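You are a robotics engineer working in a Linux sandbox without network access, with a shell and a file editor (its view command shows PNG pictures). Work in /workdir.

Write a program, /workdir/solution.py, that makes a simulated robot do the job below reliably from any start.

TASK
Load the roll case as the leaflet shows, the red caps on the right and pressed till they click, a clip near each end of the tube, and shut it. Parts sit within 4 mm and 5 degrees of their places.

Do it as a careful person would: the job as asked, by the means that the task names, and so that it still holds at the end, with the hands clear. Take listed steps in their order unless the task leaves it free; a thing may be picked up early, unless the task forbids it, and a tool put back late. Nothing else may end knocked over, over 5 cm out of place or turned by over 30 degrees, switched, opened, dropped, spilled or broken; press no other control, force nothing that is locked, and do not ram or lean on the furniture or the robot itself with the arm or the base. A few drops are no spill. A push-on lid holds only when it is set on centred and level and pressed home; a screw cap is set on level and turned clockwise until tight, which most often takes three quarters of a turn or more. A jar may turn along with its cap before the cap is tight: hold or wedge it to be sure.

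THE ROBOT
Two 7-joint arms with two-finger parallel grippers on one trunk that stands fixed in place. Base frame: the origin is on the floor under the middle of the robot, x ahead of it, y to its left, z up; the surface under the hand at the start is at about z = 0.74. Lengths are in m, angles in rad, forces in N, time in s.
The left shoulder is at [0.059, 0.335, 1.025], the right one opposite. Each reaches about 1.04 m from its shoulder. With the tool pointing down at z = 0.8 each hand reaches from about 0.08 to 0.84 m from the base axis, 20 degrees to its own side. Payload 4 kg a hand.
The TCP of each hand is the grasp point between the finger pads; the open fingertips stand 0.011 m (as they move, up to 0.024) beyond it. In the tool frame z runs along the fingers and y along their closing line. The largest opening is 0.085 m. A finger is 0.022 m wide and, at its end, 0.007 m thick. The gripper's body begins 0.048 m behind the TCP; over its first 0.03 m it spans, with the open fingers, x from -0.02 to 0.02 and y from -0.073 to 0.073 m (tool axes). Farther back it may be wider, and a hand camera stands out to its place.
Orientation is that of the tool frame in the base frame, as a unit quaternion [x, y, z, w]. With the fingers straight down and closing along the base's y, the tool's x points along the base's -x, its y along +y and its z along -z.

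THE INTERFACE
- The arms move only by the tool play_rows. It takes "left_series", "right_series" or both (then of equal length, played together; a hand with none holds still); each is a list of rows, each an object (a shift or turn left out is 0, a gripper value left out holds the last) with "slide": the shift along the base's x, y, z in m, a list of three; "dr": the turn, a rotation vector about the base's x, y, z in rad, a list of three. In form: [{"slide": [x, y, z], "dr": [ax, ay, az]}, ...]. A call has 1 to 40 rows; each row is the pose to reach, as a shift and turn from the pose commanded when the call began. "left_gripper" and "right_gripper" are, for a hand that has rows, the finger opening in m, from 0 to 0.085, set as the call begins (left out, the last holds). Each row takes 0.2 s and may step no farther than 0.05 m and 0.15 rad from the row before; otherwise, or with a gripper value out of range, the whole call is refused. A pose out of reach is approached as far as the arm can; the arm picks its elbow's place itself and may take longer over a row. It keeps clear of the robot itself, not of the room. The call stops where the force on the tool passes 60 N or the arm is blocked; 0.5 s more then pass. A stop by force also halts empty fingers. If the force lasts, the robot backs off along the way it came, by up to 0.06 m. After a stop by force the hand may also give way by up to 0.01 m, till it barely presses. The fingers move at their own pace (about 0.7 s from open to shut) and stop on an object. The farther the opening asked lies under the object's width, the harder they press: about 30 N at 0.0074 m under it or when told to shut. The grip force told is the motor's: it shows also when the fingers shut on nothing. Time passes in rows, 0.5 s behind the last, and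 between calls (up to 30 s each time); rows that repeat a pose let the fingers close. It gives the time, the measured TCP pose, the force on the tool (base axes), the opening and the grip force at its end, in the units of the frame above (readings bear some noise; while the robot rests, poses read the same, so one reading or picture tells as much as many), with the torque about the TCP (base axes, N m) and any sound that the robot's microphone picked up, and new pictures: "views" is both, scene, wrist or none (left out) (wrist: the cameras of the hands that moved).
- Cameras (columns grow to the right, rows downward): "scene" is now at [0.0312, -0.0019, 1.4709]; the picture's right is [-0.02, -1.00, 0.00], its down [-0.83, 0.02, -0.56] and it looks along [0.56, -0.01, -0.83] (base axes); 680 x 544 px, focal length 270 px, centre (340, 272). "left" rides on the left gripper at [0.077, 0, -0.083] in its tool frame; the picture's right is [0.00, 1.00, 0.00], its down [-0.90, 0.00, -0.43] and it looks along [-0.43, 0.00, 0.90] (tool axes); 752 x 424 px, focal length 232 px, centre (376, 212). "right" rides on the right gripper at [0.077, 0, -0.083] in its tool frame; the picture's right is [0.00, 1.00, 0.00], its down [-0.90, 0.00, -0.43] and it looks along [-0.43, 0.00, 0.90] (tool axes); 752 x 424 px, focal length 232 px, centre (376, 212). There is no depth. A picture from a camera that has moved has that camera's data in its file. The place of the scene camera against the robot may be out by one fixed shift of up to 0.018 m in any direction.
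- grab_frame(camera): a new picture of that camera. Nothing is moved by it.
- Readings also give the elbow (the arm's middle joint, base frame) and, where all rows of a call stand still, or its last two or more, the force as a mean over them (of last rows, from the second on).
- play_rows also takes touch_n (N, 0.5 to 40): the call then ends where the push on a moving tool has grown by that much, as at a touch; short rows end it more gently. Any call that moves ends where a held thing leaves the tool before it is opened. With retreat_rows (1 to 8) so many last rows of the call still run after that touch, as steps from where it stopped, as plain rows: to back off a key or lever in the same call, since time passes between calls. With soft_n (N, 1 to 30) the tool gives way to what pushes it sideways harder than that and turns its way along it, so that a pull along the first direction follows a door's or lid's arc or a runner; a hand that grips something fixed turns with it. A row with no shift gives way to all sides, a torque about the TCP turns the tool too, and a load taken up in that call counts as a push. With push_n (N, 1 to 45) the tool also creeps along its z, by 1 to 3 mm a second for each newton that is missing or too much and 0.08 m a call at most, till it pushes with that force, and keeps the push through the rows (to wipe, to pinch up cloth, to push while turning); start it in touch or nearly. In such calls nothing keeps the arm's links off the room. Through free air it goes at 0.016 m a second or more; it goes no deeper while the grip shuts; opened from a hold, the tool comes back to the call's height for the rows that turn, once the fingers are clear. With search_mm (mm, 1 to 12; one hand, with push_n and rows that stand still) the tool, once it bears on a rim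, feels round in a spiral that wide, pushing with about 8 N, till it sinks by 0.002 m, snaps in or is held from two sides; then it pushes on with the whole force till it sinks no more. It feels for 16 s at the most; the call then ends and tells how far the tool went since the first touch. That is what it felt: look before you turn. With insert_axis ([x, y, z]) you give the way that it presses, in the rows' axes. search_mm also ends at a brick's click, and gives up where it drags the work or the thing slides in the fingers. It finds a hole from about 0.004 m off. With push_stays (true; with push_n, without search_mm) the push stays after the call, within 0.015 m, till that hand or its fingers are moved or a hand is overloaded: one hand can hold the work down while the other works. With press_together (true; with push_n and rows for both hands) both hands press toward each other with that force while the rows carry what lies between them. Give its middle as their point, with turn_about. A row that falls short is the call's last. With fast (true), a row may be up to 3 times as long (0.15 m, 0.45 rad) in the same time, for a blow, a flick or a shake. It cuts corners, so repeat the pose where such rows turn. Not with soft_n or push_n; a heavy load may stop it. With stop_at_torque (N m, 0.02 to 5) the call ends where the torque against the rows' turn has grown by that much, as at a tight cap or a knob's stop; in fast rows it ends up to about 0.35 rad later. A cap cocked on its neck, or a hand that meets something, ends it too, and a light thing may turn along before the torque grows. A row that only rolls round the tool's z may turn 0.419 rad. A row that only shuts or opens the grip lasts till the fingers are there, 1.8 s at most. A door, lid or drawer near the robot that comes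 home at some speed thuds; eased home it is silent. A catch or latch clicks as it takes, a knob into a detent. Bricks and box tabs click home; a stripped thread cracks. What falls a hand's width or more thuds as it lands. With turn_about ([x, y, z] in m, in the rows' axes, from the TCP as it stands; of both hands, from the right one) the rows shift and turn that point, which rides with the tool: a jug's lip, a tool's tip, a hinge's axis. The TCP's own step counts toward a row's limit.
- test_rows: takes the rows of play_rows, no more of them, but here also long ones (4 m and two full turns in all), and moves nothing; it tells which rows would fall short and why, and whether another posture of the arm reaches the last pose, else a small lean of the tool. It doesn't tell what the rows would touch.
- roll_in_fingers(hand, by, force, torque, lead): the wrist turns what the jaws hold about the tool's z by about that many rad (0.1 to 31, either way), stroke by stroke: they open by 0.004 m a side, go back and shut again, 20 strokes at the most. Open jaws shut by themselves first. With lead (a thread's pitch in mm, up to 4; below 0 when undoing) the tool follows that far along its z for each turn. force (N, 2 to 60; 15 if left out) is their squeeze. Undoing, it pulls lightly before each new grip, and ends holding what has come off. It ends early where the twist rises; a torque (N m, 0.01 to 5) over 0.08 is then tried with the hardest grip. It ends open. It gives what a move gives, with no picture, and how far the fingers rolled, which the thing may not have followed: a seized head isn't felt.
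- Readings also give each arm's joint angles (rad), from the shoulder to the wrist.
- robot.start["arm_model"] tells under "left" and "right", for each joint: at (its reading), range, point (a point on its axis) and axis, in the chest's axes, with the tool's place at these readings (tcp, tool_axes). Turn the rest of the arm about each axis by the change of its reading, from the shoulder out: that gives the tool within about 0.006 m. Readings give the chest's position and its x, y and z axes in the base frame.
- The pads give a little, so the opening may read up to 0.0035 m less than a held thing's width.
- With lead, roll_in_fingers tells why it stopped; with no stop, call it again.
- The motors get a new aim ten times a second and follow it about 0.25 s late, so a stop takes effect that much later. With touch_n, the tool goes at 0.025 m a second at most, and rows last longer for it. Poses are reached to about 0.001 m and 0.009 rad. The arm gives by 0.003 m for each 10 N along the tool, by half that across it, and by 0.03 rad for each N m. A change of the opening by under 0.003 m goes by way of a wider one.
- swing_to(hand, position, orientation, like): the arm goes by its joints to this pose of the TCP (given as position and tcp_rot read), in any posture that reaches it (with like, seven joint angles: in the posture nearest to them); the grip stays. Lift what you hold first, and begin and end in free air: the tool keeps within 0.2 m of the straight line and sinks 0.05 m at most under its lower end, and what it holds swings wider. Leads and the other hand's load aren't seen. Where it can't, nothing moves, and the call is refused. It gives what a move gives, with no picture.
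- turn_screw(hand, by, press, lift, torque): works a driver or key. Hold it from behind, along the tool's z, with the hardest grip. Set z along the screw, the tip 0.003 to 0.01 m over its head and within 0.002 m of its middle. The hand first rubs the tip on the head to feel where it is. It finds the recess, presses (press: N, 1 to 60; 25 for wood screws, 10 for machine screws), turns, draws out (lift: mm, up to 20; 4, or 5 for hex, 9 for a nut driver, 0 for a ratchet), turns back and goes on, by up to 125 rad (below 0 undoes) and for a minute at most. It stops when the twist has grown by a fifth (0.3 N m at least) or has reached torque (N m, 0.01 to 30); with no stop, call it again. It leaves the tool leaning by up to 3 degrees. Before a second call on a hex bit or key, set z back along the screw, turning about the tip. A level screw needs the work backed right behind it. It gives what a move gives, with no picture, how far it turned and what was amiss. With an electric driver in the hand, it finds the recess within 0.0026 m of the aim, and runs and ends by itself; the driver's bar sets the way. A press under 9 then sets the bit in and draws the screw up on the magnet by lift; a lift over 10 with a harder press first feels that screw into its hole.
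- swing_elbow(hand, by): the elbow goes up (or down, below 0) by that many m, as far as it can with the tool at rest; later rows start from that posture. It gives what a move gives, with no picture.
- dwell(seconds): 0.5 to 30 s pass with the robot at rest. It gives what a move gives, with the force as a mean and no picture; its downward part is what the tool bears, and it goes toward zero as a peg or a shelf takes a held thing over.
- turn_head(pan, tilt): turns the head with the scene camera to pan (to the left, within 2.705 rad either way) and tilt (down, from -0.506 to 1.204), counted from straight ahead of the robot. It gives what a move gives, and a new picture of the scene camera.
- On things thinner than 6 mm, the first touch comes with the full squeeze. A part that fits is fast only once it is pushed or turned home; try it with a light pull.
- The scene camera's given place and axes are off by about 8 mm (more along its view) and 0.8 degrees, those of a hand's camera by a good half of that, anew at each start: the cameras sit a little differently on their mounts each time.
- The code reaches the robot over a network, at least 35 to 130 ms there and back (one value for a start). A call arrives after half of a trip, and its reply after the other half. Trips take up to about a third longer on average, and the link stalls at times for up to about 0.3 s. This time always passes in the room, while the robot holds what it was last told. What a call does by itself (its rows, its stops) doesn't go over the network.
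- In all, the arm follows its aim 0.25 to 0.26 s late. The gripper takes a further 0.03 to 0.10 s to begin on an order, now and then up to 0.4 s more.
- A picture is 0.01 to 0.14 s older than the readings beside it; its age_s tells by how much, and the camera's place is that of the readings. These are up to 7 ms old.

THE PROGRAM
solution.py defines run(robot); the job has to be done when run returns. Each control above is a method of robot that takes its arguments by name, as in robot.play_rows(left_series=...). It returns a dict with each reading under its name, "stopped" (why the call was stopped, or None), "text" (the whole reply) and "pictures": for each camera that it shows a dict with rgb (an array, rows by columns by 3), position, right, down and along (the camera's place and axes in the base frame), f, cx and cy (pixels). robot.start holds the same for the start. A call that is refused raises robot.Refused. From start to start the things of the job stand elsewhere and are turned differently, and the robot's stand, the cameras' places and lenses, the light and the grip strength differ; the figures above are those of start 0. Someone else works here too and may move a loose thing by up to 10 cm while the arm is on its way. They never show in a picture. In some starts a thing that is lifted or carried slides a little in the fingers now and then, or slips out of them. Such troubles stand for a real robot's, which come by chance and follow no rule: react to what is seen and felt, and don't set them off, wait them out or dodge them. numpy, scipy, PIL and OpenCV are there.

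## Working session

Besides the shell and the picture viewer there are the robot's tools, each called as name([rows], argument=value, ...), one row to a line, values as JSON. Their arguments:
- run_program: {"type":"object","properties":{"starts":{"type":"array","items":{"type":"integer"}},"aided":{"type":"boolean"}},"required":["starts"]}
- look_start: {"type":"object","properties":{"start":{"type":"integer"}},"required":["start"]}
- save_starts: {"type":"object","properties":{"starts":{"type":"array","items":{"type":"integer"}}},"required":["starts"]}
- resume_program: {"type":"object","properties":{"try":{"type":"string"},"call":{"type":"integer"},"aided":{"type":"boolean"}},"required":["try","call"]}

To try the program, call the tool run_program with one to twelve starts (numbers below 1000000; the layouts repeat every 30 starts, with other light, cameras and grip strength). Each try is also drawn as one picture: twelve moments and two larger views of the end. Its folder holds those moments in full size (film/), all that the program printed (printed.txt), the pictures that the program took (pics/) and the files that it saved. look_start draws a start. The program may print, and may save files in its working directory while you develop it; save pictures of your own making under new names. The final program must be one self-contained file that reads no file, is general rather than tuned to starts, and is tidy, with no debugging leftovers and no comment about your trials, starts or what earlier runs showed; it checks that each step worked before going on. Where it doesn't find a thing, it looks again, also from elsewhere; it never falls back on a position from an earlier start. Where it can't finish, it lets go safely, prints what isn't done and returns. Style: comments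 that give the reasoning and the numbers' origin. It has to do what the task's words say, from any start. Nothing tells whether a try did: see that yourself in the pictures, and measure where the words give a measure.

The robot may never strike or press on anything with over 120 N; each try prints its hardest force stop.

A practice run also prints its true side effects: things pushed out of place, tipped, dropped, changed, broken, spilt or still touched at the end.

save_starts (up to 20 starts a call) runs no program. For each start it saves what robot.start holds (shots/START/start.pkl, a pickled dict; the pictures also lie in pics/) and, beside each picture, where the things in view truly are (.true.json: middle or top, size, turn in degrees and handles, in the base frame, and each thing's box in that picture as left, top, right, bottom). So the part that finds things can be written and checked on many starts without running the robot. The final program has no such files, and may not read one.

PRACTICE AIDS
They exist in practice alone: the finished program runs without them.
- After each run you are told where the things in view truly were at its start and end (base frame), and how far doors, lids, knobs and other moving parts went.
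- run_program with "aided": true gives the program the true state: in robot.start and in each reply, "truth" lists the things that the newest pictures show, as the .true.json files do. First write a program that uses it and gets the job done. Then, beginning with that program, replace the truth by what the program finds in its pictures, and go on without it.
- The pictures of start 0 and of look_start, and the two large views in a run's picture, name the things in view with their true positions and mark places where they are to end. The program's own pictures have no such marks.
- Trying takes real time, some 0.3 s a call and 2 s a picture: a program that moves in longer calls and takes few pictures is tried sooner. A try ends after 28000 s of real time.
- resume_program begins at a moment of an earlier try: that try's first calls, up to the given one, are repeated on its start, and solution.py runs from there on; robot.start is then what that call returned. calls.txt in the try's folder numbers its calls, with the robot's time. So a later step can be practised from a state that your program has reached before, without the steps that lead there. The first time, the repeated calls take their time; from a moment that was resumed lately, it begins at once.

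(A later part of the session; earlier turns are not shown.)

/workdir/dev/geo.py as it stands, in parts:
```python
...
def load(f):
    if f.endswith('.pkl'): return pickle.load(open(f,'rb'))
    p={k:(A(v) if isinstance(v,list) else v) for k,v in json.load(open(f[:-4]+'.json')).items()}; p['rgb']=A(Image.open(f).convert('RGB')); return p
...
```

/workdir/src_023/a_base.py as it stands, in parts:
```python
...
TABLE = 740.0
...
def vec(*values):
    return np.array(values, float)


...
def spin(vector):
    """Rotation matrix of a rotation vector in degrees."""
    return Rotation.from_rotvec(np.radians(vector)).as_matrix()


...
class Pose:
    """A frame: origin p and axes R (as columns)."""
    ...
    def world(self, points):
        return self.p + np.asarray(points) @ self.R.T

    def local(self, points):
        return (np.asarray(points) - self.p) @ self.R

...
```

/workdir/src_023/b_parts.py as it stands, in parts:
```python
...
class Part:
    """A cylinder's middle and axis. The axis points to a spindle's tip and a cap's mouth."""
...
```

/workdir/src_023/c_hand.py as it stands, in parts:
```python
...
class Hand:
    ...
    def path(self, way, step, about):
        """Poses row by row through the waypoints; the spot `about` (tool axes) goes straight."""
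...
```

run_program(starts=[38,39,40,41,42,43,44,45], aided=true)

```text
start 38: the program ran to its end; ended at 149 s after 92 calls; force stops 0; side effects: none; picture: runs/024_start38/film.png
truly, at the start (base frame, m): roll case middle [0.631, -0.024, 0.774], turned -102.0 degrees; clear film roll middle [0.533, 0.284, 0.762], turned -90.0 degrees; aluminium foil roll middle [0.533, 0.214, 0.762], turned -90.0 degrees; parchment roll middle [0.534, 0.354, 0.763], turned -90.0 degrees; roll spindle middle [0.569, -0.263, 0.764], turned -91.0 degrees; roll spindle middle [0.568, -0.311, 0.764], turned -91.0 degrees; roll spindle middle [0.568, -0.359, 0.764], turned -91.0 degrees; guide tube middle [0.567, -0.407, 0.764], turned -91.0 degrees; guide clip middle [0.399, 0.128, 0.755], turned -104.0 degrees; guide clip middle [0.414, 0.007, 0.759], turned -92.0 degrees; spindle cap middle [0.412, -0.043, 0.754], turned 88.0 degrees; spindle cap middle [0.41, -0.091, 0.754], turned 88.0 degrees; spindle cap middle [0.347, -0.176, 0.75], turned -135.0 degrees; spindle tray middle [0.568, -0.334, 0.752], turned -91.0 degrees; roll tray middle [0.533, 0.284, 0.745], turned -90.0 degrees; fittings tray middle [0.412, -0.043, 0.745], turned -92.0 degrees
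truly, at the end (base frame, m): roll case middle [0.631, -0.024, 0.774], turned -102.0 degrees; clear film roll middle [0.533, 0.284, 0.762], turned -90.0 degrees; aluminium foil roll middle [0.532, 0.213, 0.762], turned -90.0 degrees; parchment roll middle [0.533, 0.354, 0.763], turned -90.0 degrees; roll spindle middle [0.569, -0.263, 0.764], turned -91.0 degrees; roll spindle middle [0.568, -0.311, 0.764], turned -91.0 degrees; roll spindle middle [0.567, -0.358, 0.764], turned -91.0 degrees; guide tube middle [0.566, -0.407, 0.764], turned -91.0 degrees; guide clip middle [0.4, 0.128, 0.755], turned -105.0 degrees; guide clip middle [0.414, 0.007, 0.759], turned -93.0 degrees; spindle cap middle [0.409, -0.043, 0.754], turned 87.0 degrees; spindle cap middle [0.407, -0.091, 0.754], turned 87.0 degrees; spindle cap middle [0.348, -0.178, 0.75], turned -137.0 degrees; spindle tray middle [0.568, -0.334, 0.752], turned -91.0 degrees; red tea towel middle [0.458, -0.752, 0.758]; roll tray middle [0.533, 0.284, 0.745], turned -90.0 degrees
truly, parts that move: roll case lid turns from 0 (shut) to 112 (open) degrees: 112 at the start, 112 to 112 on the way, 112 at the end

start 39: the program ran to its end; ended at 154 s after 92 calls; force stops 0; side effects: none; picture: runs/024_start39/film.png
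truly, at the start (base frame, m): roll case middle [0.499, -0.028, 0.774], turned -86.0 degrees; clear film roll middle [0.45, 0.3, 0.762], turned -90.0 degrees; aluminium foil roll middle [0.45, 0.23, 0.762], turned -90.0 degrees; parchment roll middle [0.45, 0.37, 0.763], turned -90.0 degrees; roll spindle middle [0.462, -0.261, 0.764], turned -91.0 degrees; roll spindle middle [0.46, -0.309, 0.764], turned -91.0 degrees; roll spindle middle [0.459, -0.357, 0.764], turned -91.0 degrees; guide tube middle [0.458, -0.405, 0.764], turned -91.0 degrees; guide clip middle [0.265, 0.124, 0.755], turned -17.0 degrees; guide clip middle [0.302, -0.007, 0.759], turned -87.0 degrees; spindle cap middle [0.305, -0.057, 0.754], turned 93.0 degrees; spindle cap middle [0.307, -0.105, 0.754], turned 93.0 degrees; spindle cap middle [0.31, -0.153, 0.754], turned 93.0 degrees; roll case lid middle [0.657, -0.016, 0.917], turned to 112.0 degrees (shut 0.0, open 112.0); roll tray middle [0.45, 0.3, 0.745], turned -90.0 degrees; spindle tray middle [0.46, -0.332, 0.752], turned -91.0 degrees
truly, at the end (base frame, m): roll case middle [0.499, -0.028, 0.774], turned -86.0 degrees; clear film roll middle [0.45, 0.3, 0.762], turned -90.0 degrees; aluminium foil roll middle [0.449, 0.23, 0.762], turned -90.0 degrees; parchment roll middle [0.449, 0.371, 0.764], turned -90.0 degrees; roll spindle middle [0.461, -0.261, 0.764], turned -91.0 degrees; roll spindle middle [0.46, -0.309, 0.764], turned -91.0 degrees; roll spindle middle [0.464, -0.357, 0.764], turned -91.0 degrees; guide tube middle [0.458, -0.405, 0.764], turned -91.0 degrees; guide clip middle [0.264, 0.125, 0.755], turned -17.0 degrees; guide clip middle [0.302, -0.007, 0.759], turned -87.0 degrees; spindle cap middle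 [0.305, -0.057, 0.754], turned 93.0 degrees; spindle cap middle [0.307, -0.105, 0.754], turned 93.0 degrees; spindle cap middle [0.306, -0.152, 0.754], turned 94.0 degrees; spindle tray middle [0.46, -0.332, 0.752], turned -91.0 degrees; roll tray middle [0.45, 0.3, 0.745], turned -90.0 degrees; red tea towel middle [0.358, -0.752, 0.758]
truly, parts that move: roll case lid turns from 0 (shut) to 112 (open) degrees: 112 at the start, 112 to 112 on the way, 112 at the end
aluminium foil roll [-50. 100. 130.] moved in hand [-0.6 -0.   2.5] 36.6

start 40: the program ran to its end; ended at 46 s after 25 calls; force stops 0; side effects: none; picture: runs/024_start40/film.png
truly, at the start (base frame, m): roll case middle [0.46, 0.016, 0.774], turned -80.0 degrees; clear film roll middle [0.376, 0.346, 0.762], turned -95.0 degrees; aluminium foil roll middle [0.371, 0.276, 0.762], turned -95.0 degrees; parchment roll middle [0.382, 0.416, 0.763], turned -95.0 degrees; roll spindle middle [0.4, -0.219, 0.764], turned -90.0 degrees; roll spindle middle [0.4, -0.267, 0.764], turned -90.0 degrees; roll spindle middle [0.4, -0.315, 0.764], turned -90.0 degrees; guide tube middle [0.4, -0.363, 0.764], turned -90.0 degrees; guide clip middle [0.263, 0.136, 0.759], turned -94.0 degrees; guide clip middle [0.259, 0.09, 0.759], turned -94.0 degrees; spindle cap middle [0.256, 0.04, 0.754], turned 86.0 degrees; spindle cap middle [0.273, -0.026, 0.754], turned 104.0 degrees; spindle cap middle [0.278, -0.147, 0.75], turned -163.0 degrees; roll case lid middle [0.616, 0.044, 0.917], turned to 112.0 degrees (shut 0.0, open 112.0); spindle tray middle [0.4, -0.29, 0.752], turned -90.0 degrees; roll tray middle [0.376, 0.346, 0.745], turned -95.0 degrees
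truly, at the end (base frame, m): roll case middle [0.46, 0.016, 0.774], turned -80.0 degrees; clear film roll middle [0.376, 0.346, 0.762], turned -95.0 degrees; aluminium foil roll middle [0.371, 0.276, 0.762], turned -95.0 degrees; parchment roll middle [0.381, 0.416, 0.763], turned -95.0 degrees; roll spindle middle [0.4, -0.219, 0.764], turned -90.0 degrees; roll spindle middle [0.4, -0.267, 0.764], turned -90.0 degrees; roll spindle middle [0.4, -0.315, 0.764], turned -90.0 degrees; guide tube middle [0.4, -0.363, 0.764], turned -90.0 degrees; guide clip middle [0.263, 0.136, 0.759], turned -94.0 degrees; guide clip middle [0.259, 0.09, 0.759], turned -94.0 degrees; spindle cap middle [0.256, 0.04, 0.754], turned 86.0 degrees; spindle cap middle [0.273, -0.026, 0.754], turned 104.0 degrees; spindle cap middle [0.278, -0.147, 0.75], turned -163.0 degrees; spindle tray middle [0.4, -0.29, 0.752], turned -90.0 degrees; roll tray middle [0.376, 0.346, 0.745], turned -95.0 degrees; roll case leaflet middle [0.713, 0.404, 0.873], turned -92.0 degrees
truly, parts that move: roll case lid turns from 0 (shut) to 112 (open) degrees: 112 at the start, 112 to 112 on the way, 112 at the end
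roll spindle the right hand stopped short: out of reach

start 41: the program ran to its end; ended at 150 s after 93 calls; force stops 0; side effects: none; picture: runs/024_start41/film.png
truly, at the start (base frame, m): roll case middle [0.56, 0.047, 0.774], turned -94.0 degrees; clear film roll middle [0.488, 0.353, 0.762], turned -91.0 degrees; aluminium foil roll middle [0.487, 0.283, 0.762], turned -91.0 degrees; parchment roll middle [0.49, 0.423, 0.763], turned -91.0 degrees; roll spindle middle [0.51, -0.222, 0.764], turned -82.0 degrees; roll spindle middle [0.517, -0.269, 0.764], turned -82.0 degrees; roll spindle middle [0.523, -0.317, 0.764], turned -82.0 degrees; guide tube middle [0.53, -0.364, 0.764], turned -82.0 degrees; guide clip middle [0.364, 0.194, 0.755], turned 33.0 degrees; guide clip middle [0.361, 0.071, 0.759], turned -90.0 degrees; spindle cap middle [0.361, 0.021, 0.754], turned 90.0 degrees; spindle cap middle [0.3, -0.021, 0.75], turned -76.0 degrees; spindle cap middle [0.286, -0.119, 0.75], turned -27.0 degrees; spindle tray middle [0.52, -0.292, 0.752], turned -82.0 degrees; roll case lid middle [0.718, 0.035, 0.917], turned to 112.0 degrees (shut 0.0, open 112.0); fittings tray middle [0.361, 0.021, 0.745], turned -90.0 degrees
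truly, at the end (base frame, m): roll case middle [0.56, 0.047, 0.774], turned -94.0 degrees; clear film roll middle [0.488, 0.353, 0.762], turned -91.0 degrees; aluminium foil roll middle [0.49, 0.281, 0.762], turned -91.0 degrees; parchment roll middle [0.493, 0.421, 0.764], turned -91.0 degrees; roll spindle middle [0.51, -0.222, 0.764], turned -82.0 degrees; roll spindle middle [0.517, -0.269, 0.764], turned -82.0 degrees; roll spindle middle [0.524, -0.317, 0.764], turned -82.0 degrees; guide tube middle [0.531, -0.364, 0.764], turned -82.0 degrees; guide clip middle [0.364, 0.193, 0.755], turned 34.0 degrees; guide clip middle [0.361, 0.071, 0.759], turned -90.0 degrees; spindle cap middle [0.361, 0.021, 0.754], turned 90.0 degrees; spindle cap middle [0.3, -0.021, 0.75], turned -76.0 degrees; spindle cap middle [0.286, -0.116, 0.75], turned -29.0 degrees; roll tray middle [0.488, 0.353, 0.745], turned -91.0 degrees; red tea towel middle [0.408, -0.702, 0.758]; spindle tray middle [0.52, -0.293, 0.752], turned -82.0 degrees
truly, parts that move: roll case lid turns from 0 (shut) to 112 (open) degrees: 112 at the start, 112 to 112 on the way, 112 at the end

start 42: the program ran to its end; ended at 160 s after 93 calls; force stops 0; side effects: none; picture: runs/024_start42/film.png
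truly, at the start (base frame, m): roll case middle [0.599, 0.001, 0.774], turned -91.0 degrees; clear film roll middle [0.55, 0.3, 0.762], turned -90.0 degrees; aluminium foil roll middle [0.55, 0.23, 0.762], turned -90.0 degrees; parchment roll middle [0.55, 0.37, 0.763], turned -90.0 degrees; roll spindle middle [0.551, -0.246, 0.764], turned -85.0 degrees; roll spindle middle [0.555, -0.294, 0.764], turned -85.0 degrees; roll spindle middle [0.559, -0.341, 0.764], turned -85.0 degrees; guide tube middle [0.564, -0.389, 0.764], turned -85.0 degrees; guide clip middle [0.394, 0.156, 0.755], turned 45.0 degrees; guide clip middle [0.4, 0.077, 0.759], turned -36.0 degrees; spindle cap middle [0.418, -0.031, 0.754], turned 88.0 degrees; spindle cap middle [0.416, -0.079, 0.754], turned 88.0 degrees; spindle cap middle [0.343, -0.122, 0.75], turned 27.0 degrees; spindle tray middle [0.557, -0.317, 0.752], turned -85.0 degrees; roll tray middle [0.55, 0.3, 0.745], turned -90.0 degrees; fittings tray middle [0.418, -0.031, 0.745], turned -92.0 degrees
truly, at the end (base frame, m): roll case middle [0.599, 0.001, 0.774], turned -91.0 degrees; clear film roll middle [0.55, 0.3, 0.762], turned -90.0 degrees; aluminium foil roll middle [0.549, 0.231, 0.762], turned -90.0 degrees; parchment roll middle [0.552, 0.371, 0.763], turned -90.0 degrees; roll spindle middle [0.551, -0.246, 0.764], turned -85.0 degrees; roll spindle middle [0.555, -0.294, 0.764], turned -85.0 degrees; roll spindle middle [0.562, -0.341, 0.764], turned -85.0 degrees; guide tube middle [0.563, -0.389, 0.764], turned -85.0 degrees; guide clip middle [0.395, 0.155, 0.755], turned 43.0 degrees; guide clip middle [0.401, 0.077, 0.759], turned -36.0 degrees; spindle cap middle [0.418, -0.031, 0.754], turned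 88.0 degrees; spindle cap middle [0.416, -0.079, 0.754], turned 88.0 degrees; spindle cap middle [0.342, -0.121, 0.75], turned 31.0 degrees; spindle tray middle [0.557, -0.317, 0.752], turned -85.0 degrees; red tea towel middle [0.458, -0.752, 0.758]; roll tray middle [0.55, 0.3, 0.745], turned -90.0 degrees
truly, parts that move: roll case lid turns from 0 (shut) to 112 (open) degrees: 112 at the start, 112 to 112 on the way, 112 at the end

start 43: the program ran to its end; ended at 160 s after 94 calls; force stops 0; side effects: none; picture: runs/024_start43/film.png
truly, at the start (base frame, m): roll case middle [0.501, 0.022, 0.774], turned -91.0 degrees; clear film roll middle [0.427, 0.355, 0.762], turned -83.0 degrees; aluminium foil roll middle [0.436, 0.285, 0.762], turned -83.0 degrees; parchment roll middle [0.418, 0.424, 0.763], turned -83.0 degrees; roll spindle middle [0.47, -0.202, 0.764], turned -90.0 degrees; roll spindle middle [0.471, -0.25, 0.764], turned -90.0 degrees; roll spindle middle [0.471, -0.298, 0.764], turned -90.0 degrees; guide tube middle [0.471, -0.346, 0.764], turned -90.0 degrees; guide clip middle [0.256, 0.162, 0.755], turned -149.0 degrees; guide clip middle [0.311, 0.106, 0.759], turned -86.0 degrees; spindle cap middle [0.243, 0.049, 0.75], turned -145.0 degrees; spindle cap middle [0.318, 0.008, 0.754], turned 94.0 degrees; spindle cap middle [0.246, -0.142, 0.75], turned -21.0 degrees; roll case lid middle [0.66, 0.019, 0.917], turned to 112.0 degrees (shut 0.0, open 112.0); spindle tray middle [0.471, -0.273, 0.752], turned -90.0 degrees; fittings tray middle [0.314, 0.056, 0.745], turned -86.0 degrees
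truly, at the end (base frame, m): roll case middle [0.501, 0.022, 0.774], turned -91.0 degrees; clear film roll middle [0.427, 0.355, 0.763], turned -83.0 degrees; aluminium foil roll middle [0.434, 0.286, 0.763], turned -83.0 degrees; parchment roll middle [0.42, 0.425, 0.763], turned -83.0 degrees; roll spindle middle [0.471, -0.203, 0.764], turned -90.0 degrees; roll spindle middle [0.471, -0.251, 0.764], turned -90.0 degrees; roll spindle middle [0.47, -0.298, 0.764], turned -90.0 degrees; guide tube middle [0.472, -0.347, 0.764], turned -90.0 degrees; guide clip middle [0.252, 0.163, 0.755], turned -144.0 degrees; guide clip middle [0.301, 0.104, 0.759], turned -91.0 degrees; spindle cap middle [0.243, 0.049, 0.75], turned -145.0 degrees; spindle cap middle [0.305, 0.006, 0.754], turned 92.0 degrees; spindle cap middle [0.245, -0.145, 0.75], turned -21.0 degrees; roll tray middle [0.427, 0.355, 0.745], turned -83.0 degrees; red tea towel middle [0.358, -0.702, 0.758]; spindle tray middle [0.471, -0.274, 0.752], turned -90.0 degrees
truly, parts that move: roll case lid turns from 0 (shut) to 112 (open) degrees: 112 at the start, 112 to 112 on the way, 112 at the end

start 44: the program ran to its end; ended at 147 s after 92 calls; force stops 0; side effects: none; picture: runs/024_start44/film.png
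truly, at the start (base frame, m): roll case middle [0.626, 0.025, 0.774], turned -102.0 degrees; clear film roll middle [0.572, 0.342, 0.762], turned -89.0 degrees; aluminium foil roll middle [0.573, 0.272, 0.762], turned -89.0 degrees; parchment roll middle [0.571, 0.412, 0.763], turned -89.0 degrees; roll spindle middle [0.551, -0.216, 0.764], turned -91.0 degrees; roll spindle middle [0.55, -0.264, 0.764], turned -91.0 degrees; roll spindle middle [0.549, -0.312, 0.764], turned -91.0 degrees; guide tube middle [0.547, -0.36, 0.764], turned -91.0 degrees; guide clip middle [0.361, 0.18, 0.755], turned 28.0 degrees; guide clip middle [0.431, 0.057, 0.759], turned -150.0 degrees; spindle cap middle [0.408, 0.012, 0.754], turned 91.0 degrees; spindle cap middle [0.409, -0.036, 0.754], turned 91.0 degrees; spindle cap middle [0.34, -0.101, 0.75], turned 89.0 degrees; spindle tray middle [0.549, -0.287, 0.752], turned -91.0 degrees; roll tray middle [0.572, 0.342, 0.745], turned -89.0 degrees; fittings tray middle [0.408, 0.012, 0.745], turned -89.0 degrees
truly, at the end (base frame, m): roll case middle [0.626, 0.025, 0.774], turned -102.0 degrees; clear film roll middle [0.572, 0.342, 0.763], turned -89.0 degrees; aluminium foil roll middle [0.574, 0.271, 0.762], turned -89.0 degrees; parchment roll middle [0.573, 0.413, 0.763], turned -89.0 degrees; roll spindle middle [0.551, -0.217, 0.764], turned -91.0 degrees; roll spindle middle [0.55, -0.265, 0.764], turned -91.0 degrees; roll spindle middle [0.552, -0.312, 0.764], turned -91.0 degrees; guide tube middle [0.551, -0.361, 0.764], turned -91.0 degrees; guide clip middle [0.362, 0.183, 0.755], turned 31.0 degrees; guide clip middle [0.431, 0.057, 0.759], turned -150.0 degrees; spindle cap middle [0.408, 0.012, 0.754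], turned 91.0 degrees; spindle cap middle [0.409, -0.036, 0.754], turned 91.0 degrees; spindle cap middle [0.34, -0.1, 0.75], turned 89.0 degrees; red tea towel middle [0.458, -0.702, 0.758]; roll tray middle [0.572, 0.342, 0.745], turned -89.0 degrees; spindle tray middle [0.549, -0.288, 0.752], turned -91.0 degrees
truly, parts that move: roll case lid turns from 0 (shut) to 112 (open) degrees: 112 at the start, 112 to 112 on the way, 112 at the end
aluminium foil roll [-50. 100. 130.] moved in hand [-0.1 -0.3  2.8] 36.5

start 45: the program ran to its end; ended at 157 s after 94 calls; force stops 0; side effects: none; picture: runs/024_start45/film.png
truly, at the start (base frame, m): roll case middle [0.567, 0.083, 0.774], turned -81.0 degrees; clear film roll middle [0.475, 0.389, 0.762], turned -91.0 degrees; aluminium foil roll middle [0.474, 0.319, 0.762], turned -91.0 degrees; parchment roll middle [0.475, 0.459, 0.763], turned -91.0 degrees; roll spindle middle [0.5, -0.169, 0.764], turned -90.0 degrees; roll spindle middle [0.5, -0.217, 0.764], turned -90.0 degrees; roll spindle middle [0.5, -0.265, 0.764], turned -90.0 degrees; guide tube middle [0.5, -0.313, 0.764], turned -90.0 degrees; guide clip middle [0.34, 0.186, 0.759], turned 13.0 degrees; guide clip middle [0.364, 0.122, 0.759], turned -86.0 degrees; spindle cap middle [0.298, 0.041, 0.75], turned 66.0 degrees; spindle cap middle [0.353, -0.026, 0.754], turned -180.0 degrees; spindle cap middle [0.365, -0.098, 0.75], turned 116.0 degrees; roll case lid middle [0.723, 0.11, 0.917], turned to 112.0 degrees (shut 0.0, open 112.0); spindle tray middle [0.5, -0.24, 0.752], turned -90.0 degrees; roll tray middle [0.475, 0.389, 0.745], turned -91.0 degrees
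truly, at the end (base frame, m): roll case middle [0.567, 0.083, 0.774], turned -81.0 degrees; clear film roll middle [0.475, 0.389, 0.762], turned -91.0 degrees; aluminium foil roll middle [0.473, 0.321, 0.763], turned -91.0 degrees; parchment roll middle [0.479, 0.458, 0.763], turned -91.0 degrees; roll spindle middle [0.5, -0.17, 0.764], turned -90.0 degrees; roll spindle middle [0.5, -0.218, 0.764], turned -90.0 degrees; roll spindle middle [0.501, -0.265, 0.764], turned -90.0 degrees; guide tube middle [0.498, -0.313, 0.764], turned -90.0 degrees; guide clip middle [0.339, 0.166, 0.754], turned -1.0 degrees; guide clip middle [0.365, 0.121, 0.759], turned -86.0 degrees; spindle cap middle [0.298, 0.041, 0.75], turned 66.0 degrees; spindle cap middle [0.353, -0.027, 0.754], turned 180.0 degrees; spindle cap middle [0.366, -0.099, 0.75], turned 116.0 degrees; roll tray middle [0.475, 0.389, 0.745], turned -91.0 degrees; red tea towel middle [0.408, -0.652, 0.758]; blue dish cloth middle [0.64, -0.648, 0.759]
truly, parts that move: roll case lid turns from 0 (shut) to 112 (open) degrees: 112 at the start, 112 to 112 on the way, 112 at the end
```

```bash
cd /workdir; cat > src/d1_picture.py <<'E'


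# ---------------------------------------------------------------- pictures

def grid(origin, down, across, rows, columns):
    """Points origin + r * down + c * across for all given r and c."""
    return origin + np.asarray(rows)[:, None, None] * down + np.asarray(columns)[None, :, None] * across


def steps(half, step=1.0):
    """Evenly spaced values from -half to half, with 0 among them."""
    return np.arange(-round(half / step), round(half / step) + 1) * step


def peak(values, places):
    """The place of the greatest value, between the samples if need be."""
    k = int(np.argmax(values))
    if 0 < k < len(values) - 1:
        a, b, c = values[k - 1:k + 2]
        return places[k] + (places[1] - places[0]) * (a - c) / min(2 * (a - 2 * b + c), -1e-9)
    return places[k]


class Picture:
    """A pinhole camera's picture. `mount` corrects the camera's given place (3 shifts, 3 turns)."""

    def __init__(self, shot, mount):
        self.rgb = np.asarray(shot["rgb"], np.float32)
        self.given = Pose(1000 * np.array(shot["position"]),
                          np.column_stack([shot["right"], shot["down"], shot["along"]]))
        self.f, self.centre = shot["f"], vec(shot["cx"], shot["cy"]) - 0.5
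        self.correct(mount)

    def correct(self, mount):
        self.eye = Pose(self.given.world(mount[:3]), self.given.R @ spin(mount[3:]))

    def pixels(self, points):
        q = self.eye.local(points)
        return self.centre + self.f * q[..., :2] / np.maximum(q[..., 2:], 1)

    def spot(self, pixel, z):
        """Where the ray of a pixel meets the height z."""
        ray = self.eye.R @ np.append((pixel - self.centre) / self.f, 1)
        return self.eye.p + ray * (z - self.eye.p[2]) / min(ray[2], -0.01)

    def colours(self, points):
        """The colours seen at a grid of points."""
        return cv2.remap(self.rgb, self.pixels(points).astype(np.float32), None, cv2.INTER_LINEAR,
                         borderMode=cv2.BORDER_REPLICATE)

    def shows(self, points):
        """Which points are in the picture. In a hand's, the gripper fills the rows below 240."""
        u, v = np.moveaxis(self.pixels(points), -1, 0)
        height, width = self.rgb.shape[:2]
        return (u > 1) & (u < width - 2) & (v > 1) & (v < (height - 2 if height > 500 else 240))
E
cat > dev/lib.py <<'E'
import pickle,glob,sys,os,time
for f in ('a_base','b_parts','d1_picture','d2_case','d3_rods','d4_fittings'):
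    if os.path.exists(f'/workdir/src/{f}.py'): exec(compile(open(f'/workdir/src/{f}.py').read(),f,'exec'))
from PIL import Image
Z6=np.zeros(6)
def ld(f): return pickle.load(open(f,'rb'))
def files(run,tag): return sorted(glob.glob(f'/workdir/runs/{run}/p*_{tag}.pkl'))
def tcase(truth):
    t=[t for t in truth if t['name']=='roll case'][0]
    return Pose(vec(1000*t['centre'][0],1000*t['centre'][1],TABLE),spin(Z*(t['yaw']+90)))
def tparts(truth,kind):
    out=[]
    for t in truth:
        if t['name']==kind.name:
            a=spin(Z*(t['yaw']+90))@spin(Y*(t['tilt']-90))@X
            out.append(Part(kind,1000*np.array(t['centre']),a if kind.length>100 or t['tilt']>45 else -Z))
    return out
def shot0(s):
    import json
    p=ld(f'/workdir/shots/{s}/start.pkl')['pictures']['scene']; T={}
    for c in ('scene','left','right'):
        for t in json.load(open(f'/workdir/shots/{s}/pics/000_{c}.true.json'))['things']: T[(t['name'],tuple(t['centre']))]=t
    p['truth']=list(T.values()); return p
def show(ims,cols=1,sc=1,out='/workdir/dev/a.png'):
    ims=[np.clip(i,0,255).astype(np.uint8) for i in ims]
    ims=[cv2.resize(i if i.ndim==3 else np.dstack([i]*3),None,fx=sc,fy=sc,interpolation=cv2.INTER_CUBIC) for i in ims]
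    w=max(i.shape[1] for i in ims)+2;h=max(i.shape[0] for i in ims)+2
    W=Image.new('RGB',(w*cols,h*((len(ims)+cols-1)//cols)))
    for k,i in enumerate(ims): W.paste(Image.fromarray(i),(w*(k%cols),h*(k//cols)))
    W.save(out)
np.set_printoptions(precision=2,suppress=True,linewidth=170)
E
cat > dev/t.py <<'E'
exec(open('/workdir/dev/lib.py').read())
ims=[]
for r in ['023_start2','023_start3','023_start5','023_start7','024_start38','024_start44']:
    s=ld(files(r,'scene_survey')[0]);p=Picture(s,Z6)
    ims.append(p.colours(grid(vec(500,0,762),-X,-Y,steps(360,2),steps(680,2))))
show(ims,2)
E
python dev/t.py
```

```text
(no output)
```

View /workdir/dev/a.png

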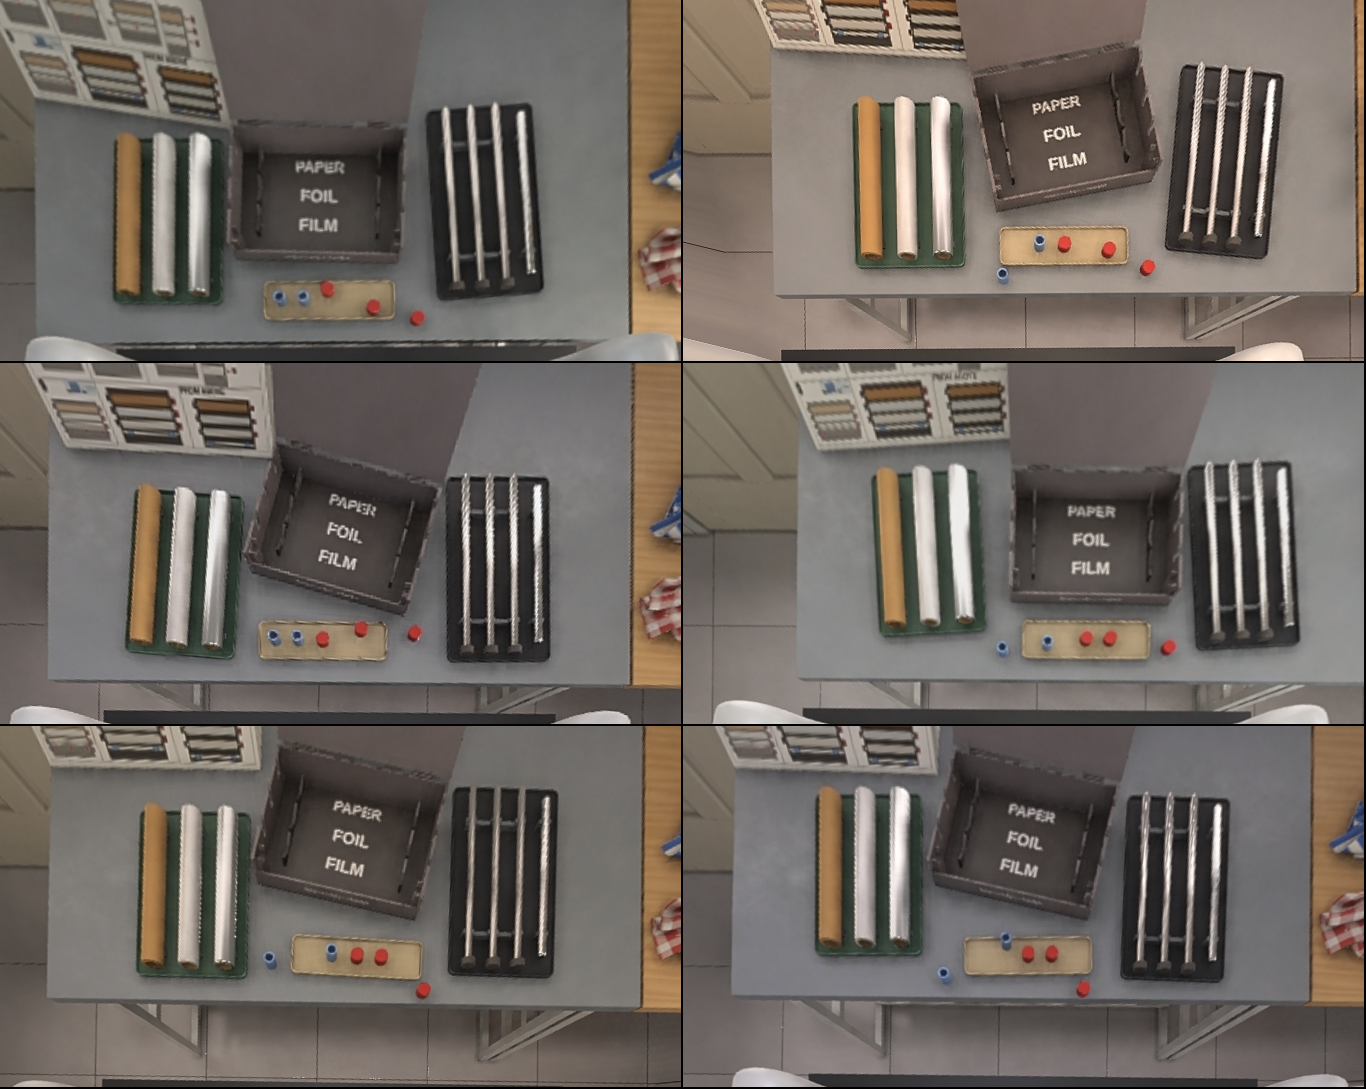

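```bash
cd /workdir; ls; cat build.sh; wc -l src/*; cat src/a_base.py src/b_parts.py
```

```text
build.sh
dev
pics
runs
shots
solution.py
src
src_023
start0
#!/bin/bash
cd /workdir/src; cat a_base.py b_parts.py c_hand.py ${1:-d_aided.py} e_job.py > ../solution.py; python -m pyflakes ../solution.py 2>/dev/null; python -c "import ast;ast.parse(open('/workdir/solution.py').read())"
   73 src/a_base.py
   54 src/b_parts.py
  184 src/c_hand.py
   55 src/d1_picture.py
  145 src/d_aided.py
  275 src/e_job.py
  786 total
import math

import cv2
import numpy as np
from scipy import ndimage, optimize
from scipy.spatial.transform import Rotation

# Lengths are in mm and angles in degrees, except where the robot is spoken to.
TABLE = 740.0
X, Y, Z = np.eye(3)
DOWN = np.diag([-1.0, 1.0, -1.0])       # fingers straight down, closing along the base's y


class Trouble(Exception):
    """A step did not work out. It may be tried again."""


def vec(*values):
    return np.array(values, float)


def norm(v):
    return float(np.linalg.norm(v))


def unit(v):
    return v / norm(v)


def spin(vector):
    """Rotation matrix of a rotation vector in degrees."""
    return Rotation.from_rotvec(np.radians(vector)).as_matrix()


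def spin_of(matrix):
    return np.degrees(Rotation.from_matrix(matrix).as_rotvec())


def heading(v):
    return math.degrees(math.atan2(v[1], v[0]))


def across(axis, lean=0.0):
    """Tool axes for gripping a rod from above: x along it, then rolled round it by lean."""
    z = spin(axis * lean) @ unit(axis * axis[2] - Z)
    return np.column_stack([axis, np.cross(z, axis), z])


class Pose:
    """A frame: origin p and axes R (as columns)."""

    def __init__(self, p, R):
        self.p, self.R = np.asarray(p, float), R

    def at(self, *xyz):
        return self.p + self.R @ vec(*xyz)

    def world(self, points):
        return self.p + np.asarray(points) @ self.R.T

    def local(self, points):
        return (np.asarray(points) - self.p) @ self.R

    def moved(self, shift):
        return Pose(self.p + shift, self.R)

    def back(self, distance):
        return self.moved(-distance * self.R[:, 2])


def placing(offset, point, R):
    """The tool pose with axes R that brings a spot given in tool axes to a point."""
    return Pose(point - R @ offset, R)


# ---------------------------------------------------------------- the parts
# The case's frame: origin on the table under its middle, x to the hinge, y to the left.

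WALL, RIM = 162.0, 68.0                 # outer face and top of the side walls, 5 mm thick
SLOT_Z, CRADLE_Z = 44.0, 36.0           # axis of a spindle in its slots, of a roll in its cradle
POCKET_X, POCKET_Z = -90.0, 51.5        # axis of the tube in its pockets
HINGE, LID, LID_OPEN = vec(112, 0, 68), 227.0, 112.0
CLIP_Y = 112.0                          # the clips' middles in the leaflet's view from above
HEAD = 14.0                             # length of a spindle's head
FINGER = 24.0                           # nearly shut fingertips stand this far beyond the TCP


class Kind:
    """A sort of part. All are cylinders."""

    def __init__(self, name, width, length):
        self.name, self.width, self.length = name, width, length


PAPER = Kind("parchment roll", 38, 300)
FOIL = Kind("aluminium foil roll", 37, 300)
FILM = Kind("clear film roll", 37, 300)
SPINDLE = Kind("roll spindle", 12, 356)
TUBE = Kind("guide tube", 14, 310)
CAP = Kind("spindle cap", 26, 20)
CLIP = Kind("guide clip", 21.5, 30)
LANES = ((PAPER, 79.0), (FOIL, 21.0), (FILM, -37.0))    # the leaflet's order, and x of the slots


class Part:
    """A cylinder's middle and axis. The axis points to a spindle's tip and a cap's mouth."""

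    def __init__(self, kind, p, axis):
        self.kind, self.p, self.axis = kind, p, axis

    def end(self, side=1):
        return self.p + self.axis * side * self.kind.length / 2

    def within(self, frame):
        return Part(self.kind, frame.local(self.p), self.axis @ frame.R)

    def out_of(self, frame):
        return Part(self.kind, frame.world(self.p), frame.R @ self.axis)

    def toward(self, direction):
        return Part(self.kind, self.p, self.axis * (1 if self.axis @ direction >= 0 else -1))


def carrying(held, p, axis, lean):
    """The tool pose that gives a part held as `held` (tool axes) the middle p and this axis."""
    in_tool = np.column_stack([held.axis, Y, np.cross(held.axis, Y)])
    return placing(held.p, p, across(axis, lean) @ in_tool.T)
```

```bash
cd /workdir; cat src/c_hand.py
```

```text
# ---------------------------------------------------------------- the arms

POSTURE = vec(-1.5, 0.65, -1.3, 1.4, 0.6, 1.6, 1.5)     # joint angles of either arm when parked


class Hand:
    """One arm with its gripper and camera."""

    def __init__(self, robot, side, reading):
        self.robot, self.side, self.reading = robot, side, reading
        self.sign = 1 if side == "left" else -1
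        self.shoulder = vec(59, 335 * self.sign, 1025)
        self.aim = self.pose                # where the tool was last asked to be
        self.mount = np.zeros(6)            # the camera's error on its mount
        self.heard = ""

    @property
    def pose(self):
        return Pose(1000 * np.array(self.reading[self.side + "_position"]),
                    Rotation.from_quat(self.reading[self.side + "_tcp_rot"]).as_matrix())

    @property
    def gap(self):
        return 1000 * self.reading[self.side + "_finger_gap"]

    @property
    def force(self):
        return np.array(self.reading[self.side + "_ft_force"])

    def split(self, R):
        """R as (lean, yaw). The last joint allows about 30 degrees of yaw one way and 300
        the other, mirrored between the arms, so the yaw is counted within that range."""
        axis = np.cross(-Z, R[:, 2])
        lean = axis / max(norm(axis), 1e-9) * math.degrees(math.atan2(norm(axis), -R[2, 2]))
        yaw = heading((spin(-lean) @ R @ DOWN)[:, 0])
        return np.append(lean, self.sign * ((self.sign * yaw + 45) % 360 - 45))

    def path(self, way, step, about):
        """Poses row by row through the waypoints; the spot `about` (tool axes) goes straight."""
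        poses, last = [], self.aim
        for goal in way:
            a, b = self.split(last.R), self.split(goal.R)
            p, q = last.world(about), goal.world(about)
            angle = math.radians(norm(b[:3] - a[:3]) + abs(b[3] - a[3]))
            count = math.ceil(max(1, angle / 0.14 - 0.02, (norm(q - p) + angle * norm(about)) / step))
            for share in np.arange(1, count + 1) / count:
                c = a + (b - a) * share
                pose = placing(about, p + (q - p) * share, spin(c[:3]) @ spin(Z * c[3]) @ DOWN)
                poses.append(self.drawn_in(pose, max(200, self.stretch(last), self.stretch(goal))))
            last = goal
        return poses

    def series(self, poses, origin):
        rows, last = [], np.zeros(3)
        for pose in poses:
            turn = spin_of(pose.R @ origin.R.T)
            if norm(turn - last) > 180:     # past half a turn the vector has flipped
                turn -= 360 * unit(turn)
            rows.append({"slide": ((pose.p - origin.p) / 1000).tolist(), "dr": np.radians(turn).tolist()})
            last = turn
        return {self.side + "_series": rows}

    def play(self, poses, origin, **options):
        """One call of rows. Tells whether it ran to its end."""
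        reply = self.robot.play_rows(**self.series(poses, origin), **options)
        self.reading.update(reply)
        self.heard += " ".join(line for line in reply["text"].splitlines() if line.startswith("heard"))
        LOG(self, poses[-1], reply)
        stop = reply["stopped"] or ""
        if stop or "out of reach" in reply["text"]:
            self.aim = self.pose
            if "as much as was asked" not in stop:
                raise Trouble(f"the {self.side} hand stopped short: {stop or 'out of reach'}")
        return not stop

    def go(self, *way, grip=None, step=45, touch=None, hold=0, about=np.zeros(3)):
        """Move through the waypoints. False if a touch (in N) ended the move early."""
        poses = self.path(way, step, about)
        poses += poses[-1:] * hold
        options = {} if touch is None else {"touch_n": touch}
        if grip is not None:
            options[self.side + "_gripper"] = grip / 1000
        for first in range(0, len(poses), 20):      # 20 rows keep a call's turn under 180 degrees
            rows = poses[first:first + 20]
            if not self.play(rows, self.aim, **options):
                return False
            self.aim = rows[-1]
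        return True

    def grip(self, opening):
        self.go(self.aim, grip=opening)

    def settle(self, about=np.zeros(3), within=0.8):
        """Friction in the joints leaves the tool a few mm off; ask again for what is missing.
        The correction stays in force for the moves that follow."""
        for _ in range(4):
            if norm(self.aim.world(about) - self.pose.world(about)) < within:
                break
            self.play([self.aim] * 2, self.pose)

    def stretch(self, pose):
        """How far the wrist, 310 mm behind the TCP, is from the middle of its range (mm).
        It can be 245 to 735 mm from the shoulder."""
        return abs(norm(pose.back(310).p - self.shoulder) - 490)

    def drawn_in(self, pose, limit=200):
        """The pose, shifted level toward the shoulder if the arm would be stretched too far."""
        out = pose.back(310).p - self.shoulder
        allowed = math.sqrt(max((490 + limit) ** 2 - out[2] ** 2, 0))
        return pose.moved(-unit(out * vec(1, 1, 0)) * max(0.0, norm(out[:2]) - allowed))

    def can(self, *way):
        """Whether the arm can follow the waypoints from where it is."""
        if any(self.stretch(pose) > 232 for pose in way):
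            return False
        poses = self.path(way, 150, np.zeros(3))
        poses = [poses[k] for k in np.unique(np.linspace(0, len(poses) - 1, 40).round().astype(int))]
        reply = self.robot.test_rows(**self.series(poses, self.aim))
        LOGTEST(self, way, reply)
        return not reply.get(self.side + " hand would fall short")

    def choose(self, ways):
        """The first of several lists of waypoints that the arm can follow."""
        for way in ways:
            if self.can(*way):
                return way
        raise Trouble(f"out of the {self.side} hand's reach")

    def rise(self, height=TABLE + 190):
        """The pose straight above the present one at which it is safe to travel."""
        return self.aim.moved(Z * max(0.0, height - self.aim.p[2]))

    def swivel(self):
        """How far the elbow is swung outward from its highest place (degrees), and how far
        that place is above the middle of the elbow's circle (mm)."""
        line = unit(self.pose.back(310).p - self.shoulder)
        out = unit(np.cross(Z, line))
        up = np.cross(line, out)
        elbow = 1000 * np.array(self.reading[self.side + "_elbow"]) - self.shoulder
        return (math.degrees(math.atan2(elbow @ out * self.sign, elbow @ up)),
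                math.hypot(elbow @ out, elbow @ up) * up[2])

    def trim_elbow(self):
        """Rows let the elbow drift. Over the top, the shoulder or the wrist turns inside out
        and runs into its stops later, so the elbow is kept some 45 degrees outward."""
        angle, height = self.swivel()
        if 3 < angle < 30 or angle > 70 and self.aim.R[2, 2] < -0.8:
            by = height * (math.cos(math.radians(45)) - math.cos(math.radians(angle)))
            self.reading.update(self.robot.swing_elbow(hand=self.side, by=by / 1000))
            print('   ELBOW', self.side, round(angle), round(self.swivel()[0]), self.reading['text'].splitlines()[-1][:100], (self.pose.p - self.aim.p).round(1))

    def travel(self, *way, grip=None):
        """A long move through free air."""
        poses = self.path(way, 45, np.zeros(3))
        for first in range(0, len(poses), 6):
            self.trim_elbow()
            self.go(*poses[first:first + 6], grip=grip, step=48)
        self.trim_elbow()

    def park(self):
        """Aside, out of the other arm's way and of the head camera's sight."""
        place = vec(400, 600 * self.sign, 1070)
        if norm(self.aim.p - place) > 5:
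            yaw = np.clip(self.sign * self.split(self.aim.R)[3], 0, 230) * self.sign
            try:
                self.travel(self.rise(), Pose(place, spin(Z * yaw) @ DOWN))
            except Trouble:
                pass                        # a joint is at its end; the swing gets round that
        angles = np.array(self.reading[self.side + "_joint angles"])
        if abs(angles - POSTURE)[:6].max() > 0.9 or angles[6] < -2 or norm(self.aim.p - place) > 5:
            print('   SWING', self.side, angles)
            for yaw in (135, 45, 225):
                pose = Pose(place, spin(Z * yaw * self.sign) @ DOWN)
                try:
                    self.reading.update(self.robot.swing_to(
                        hand=self.side, position=(place / 1000).tolist(), like=POSTURE.tolist(),
                        orientation=Rotation.from_matrix(pose.R).as_quat().tolist()))
                except self.robot.Refused:
                    continue
                self.aim = pose
                LOG(self, self.aim, self.reading)
                break
```

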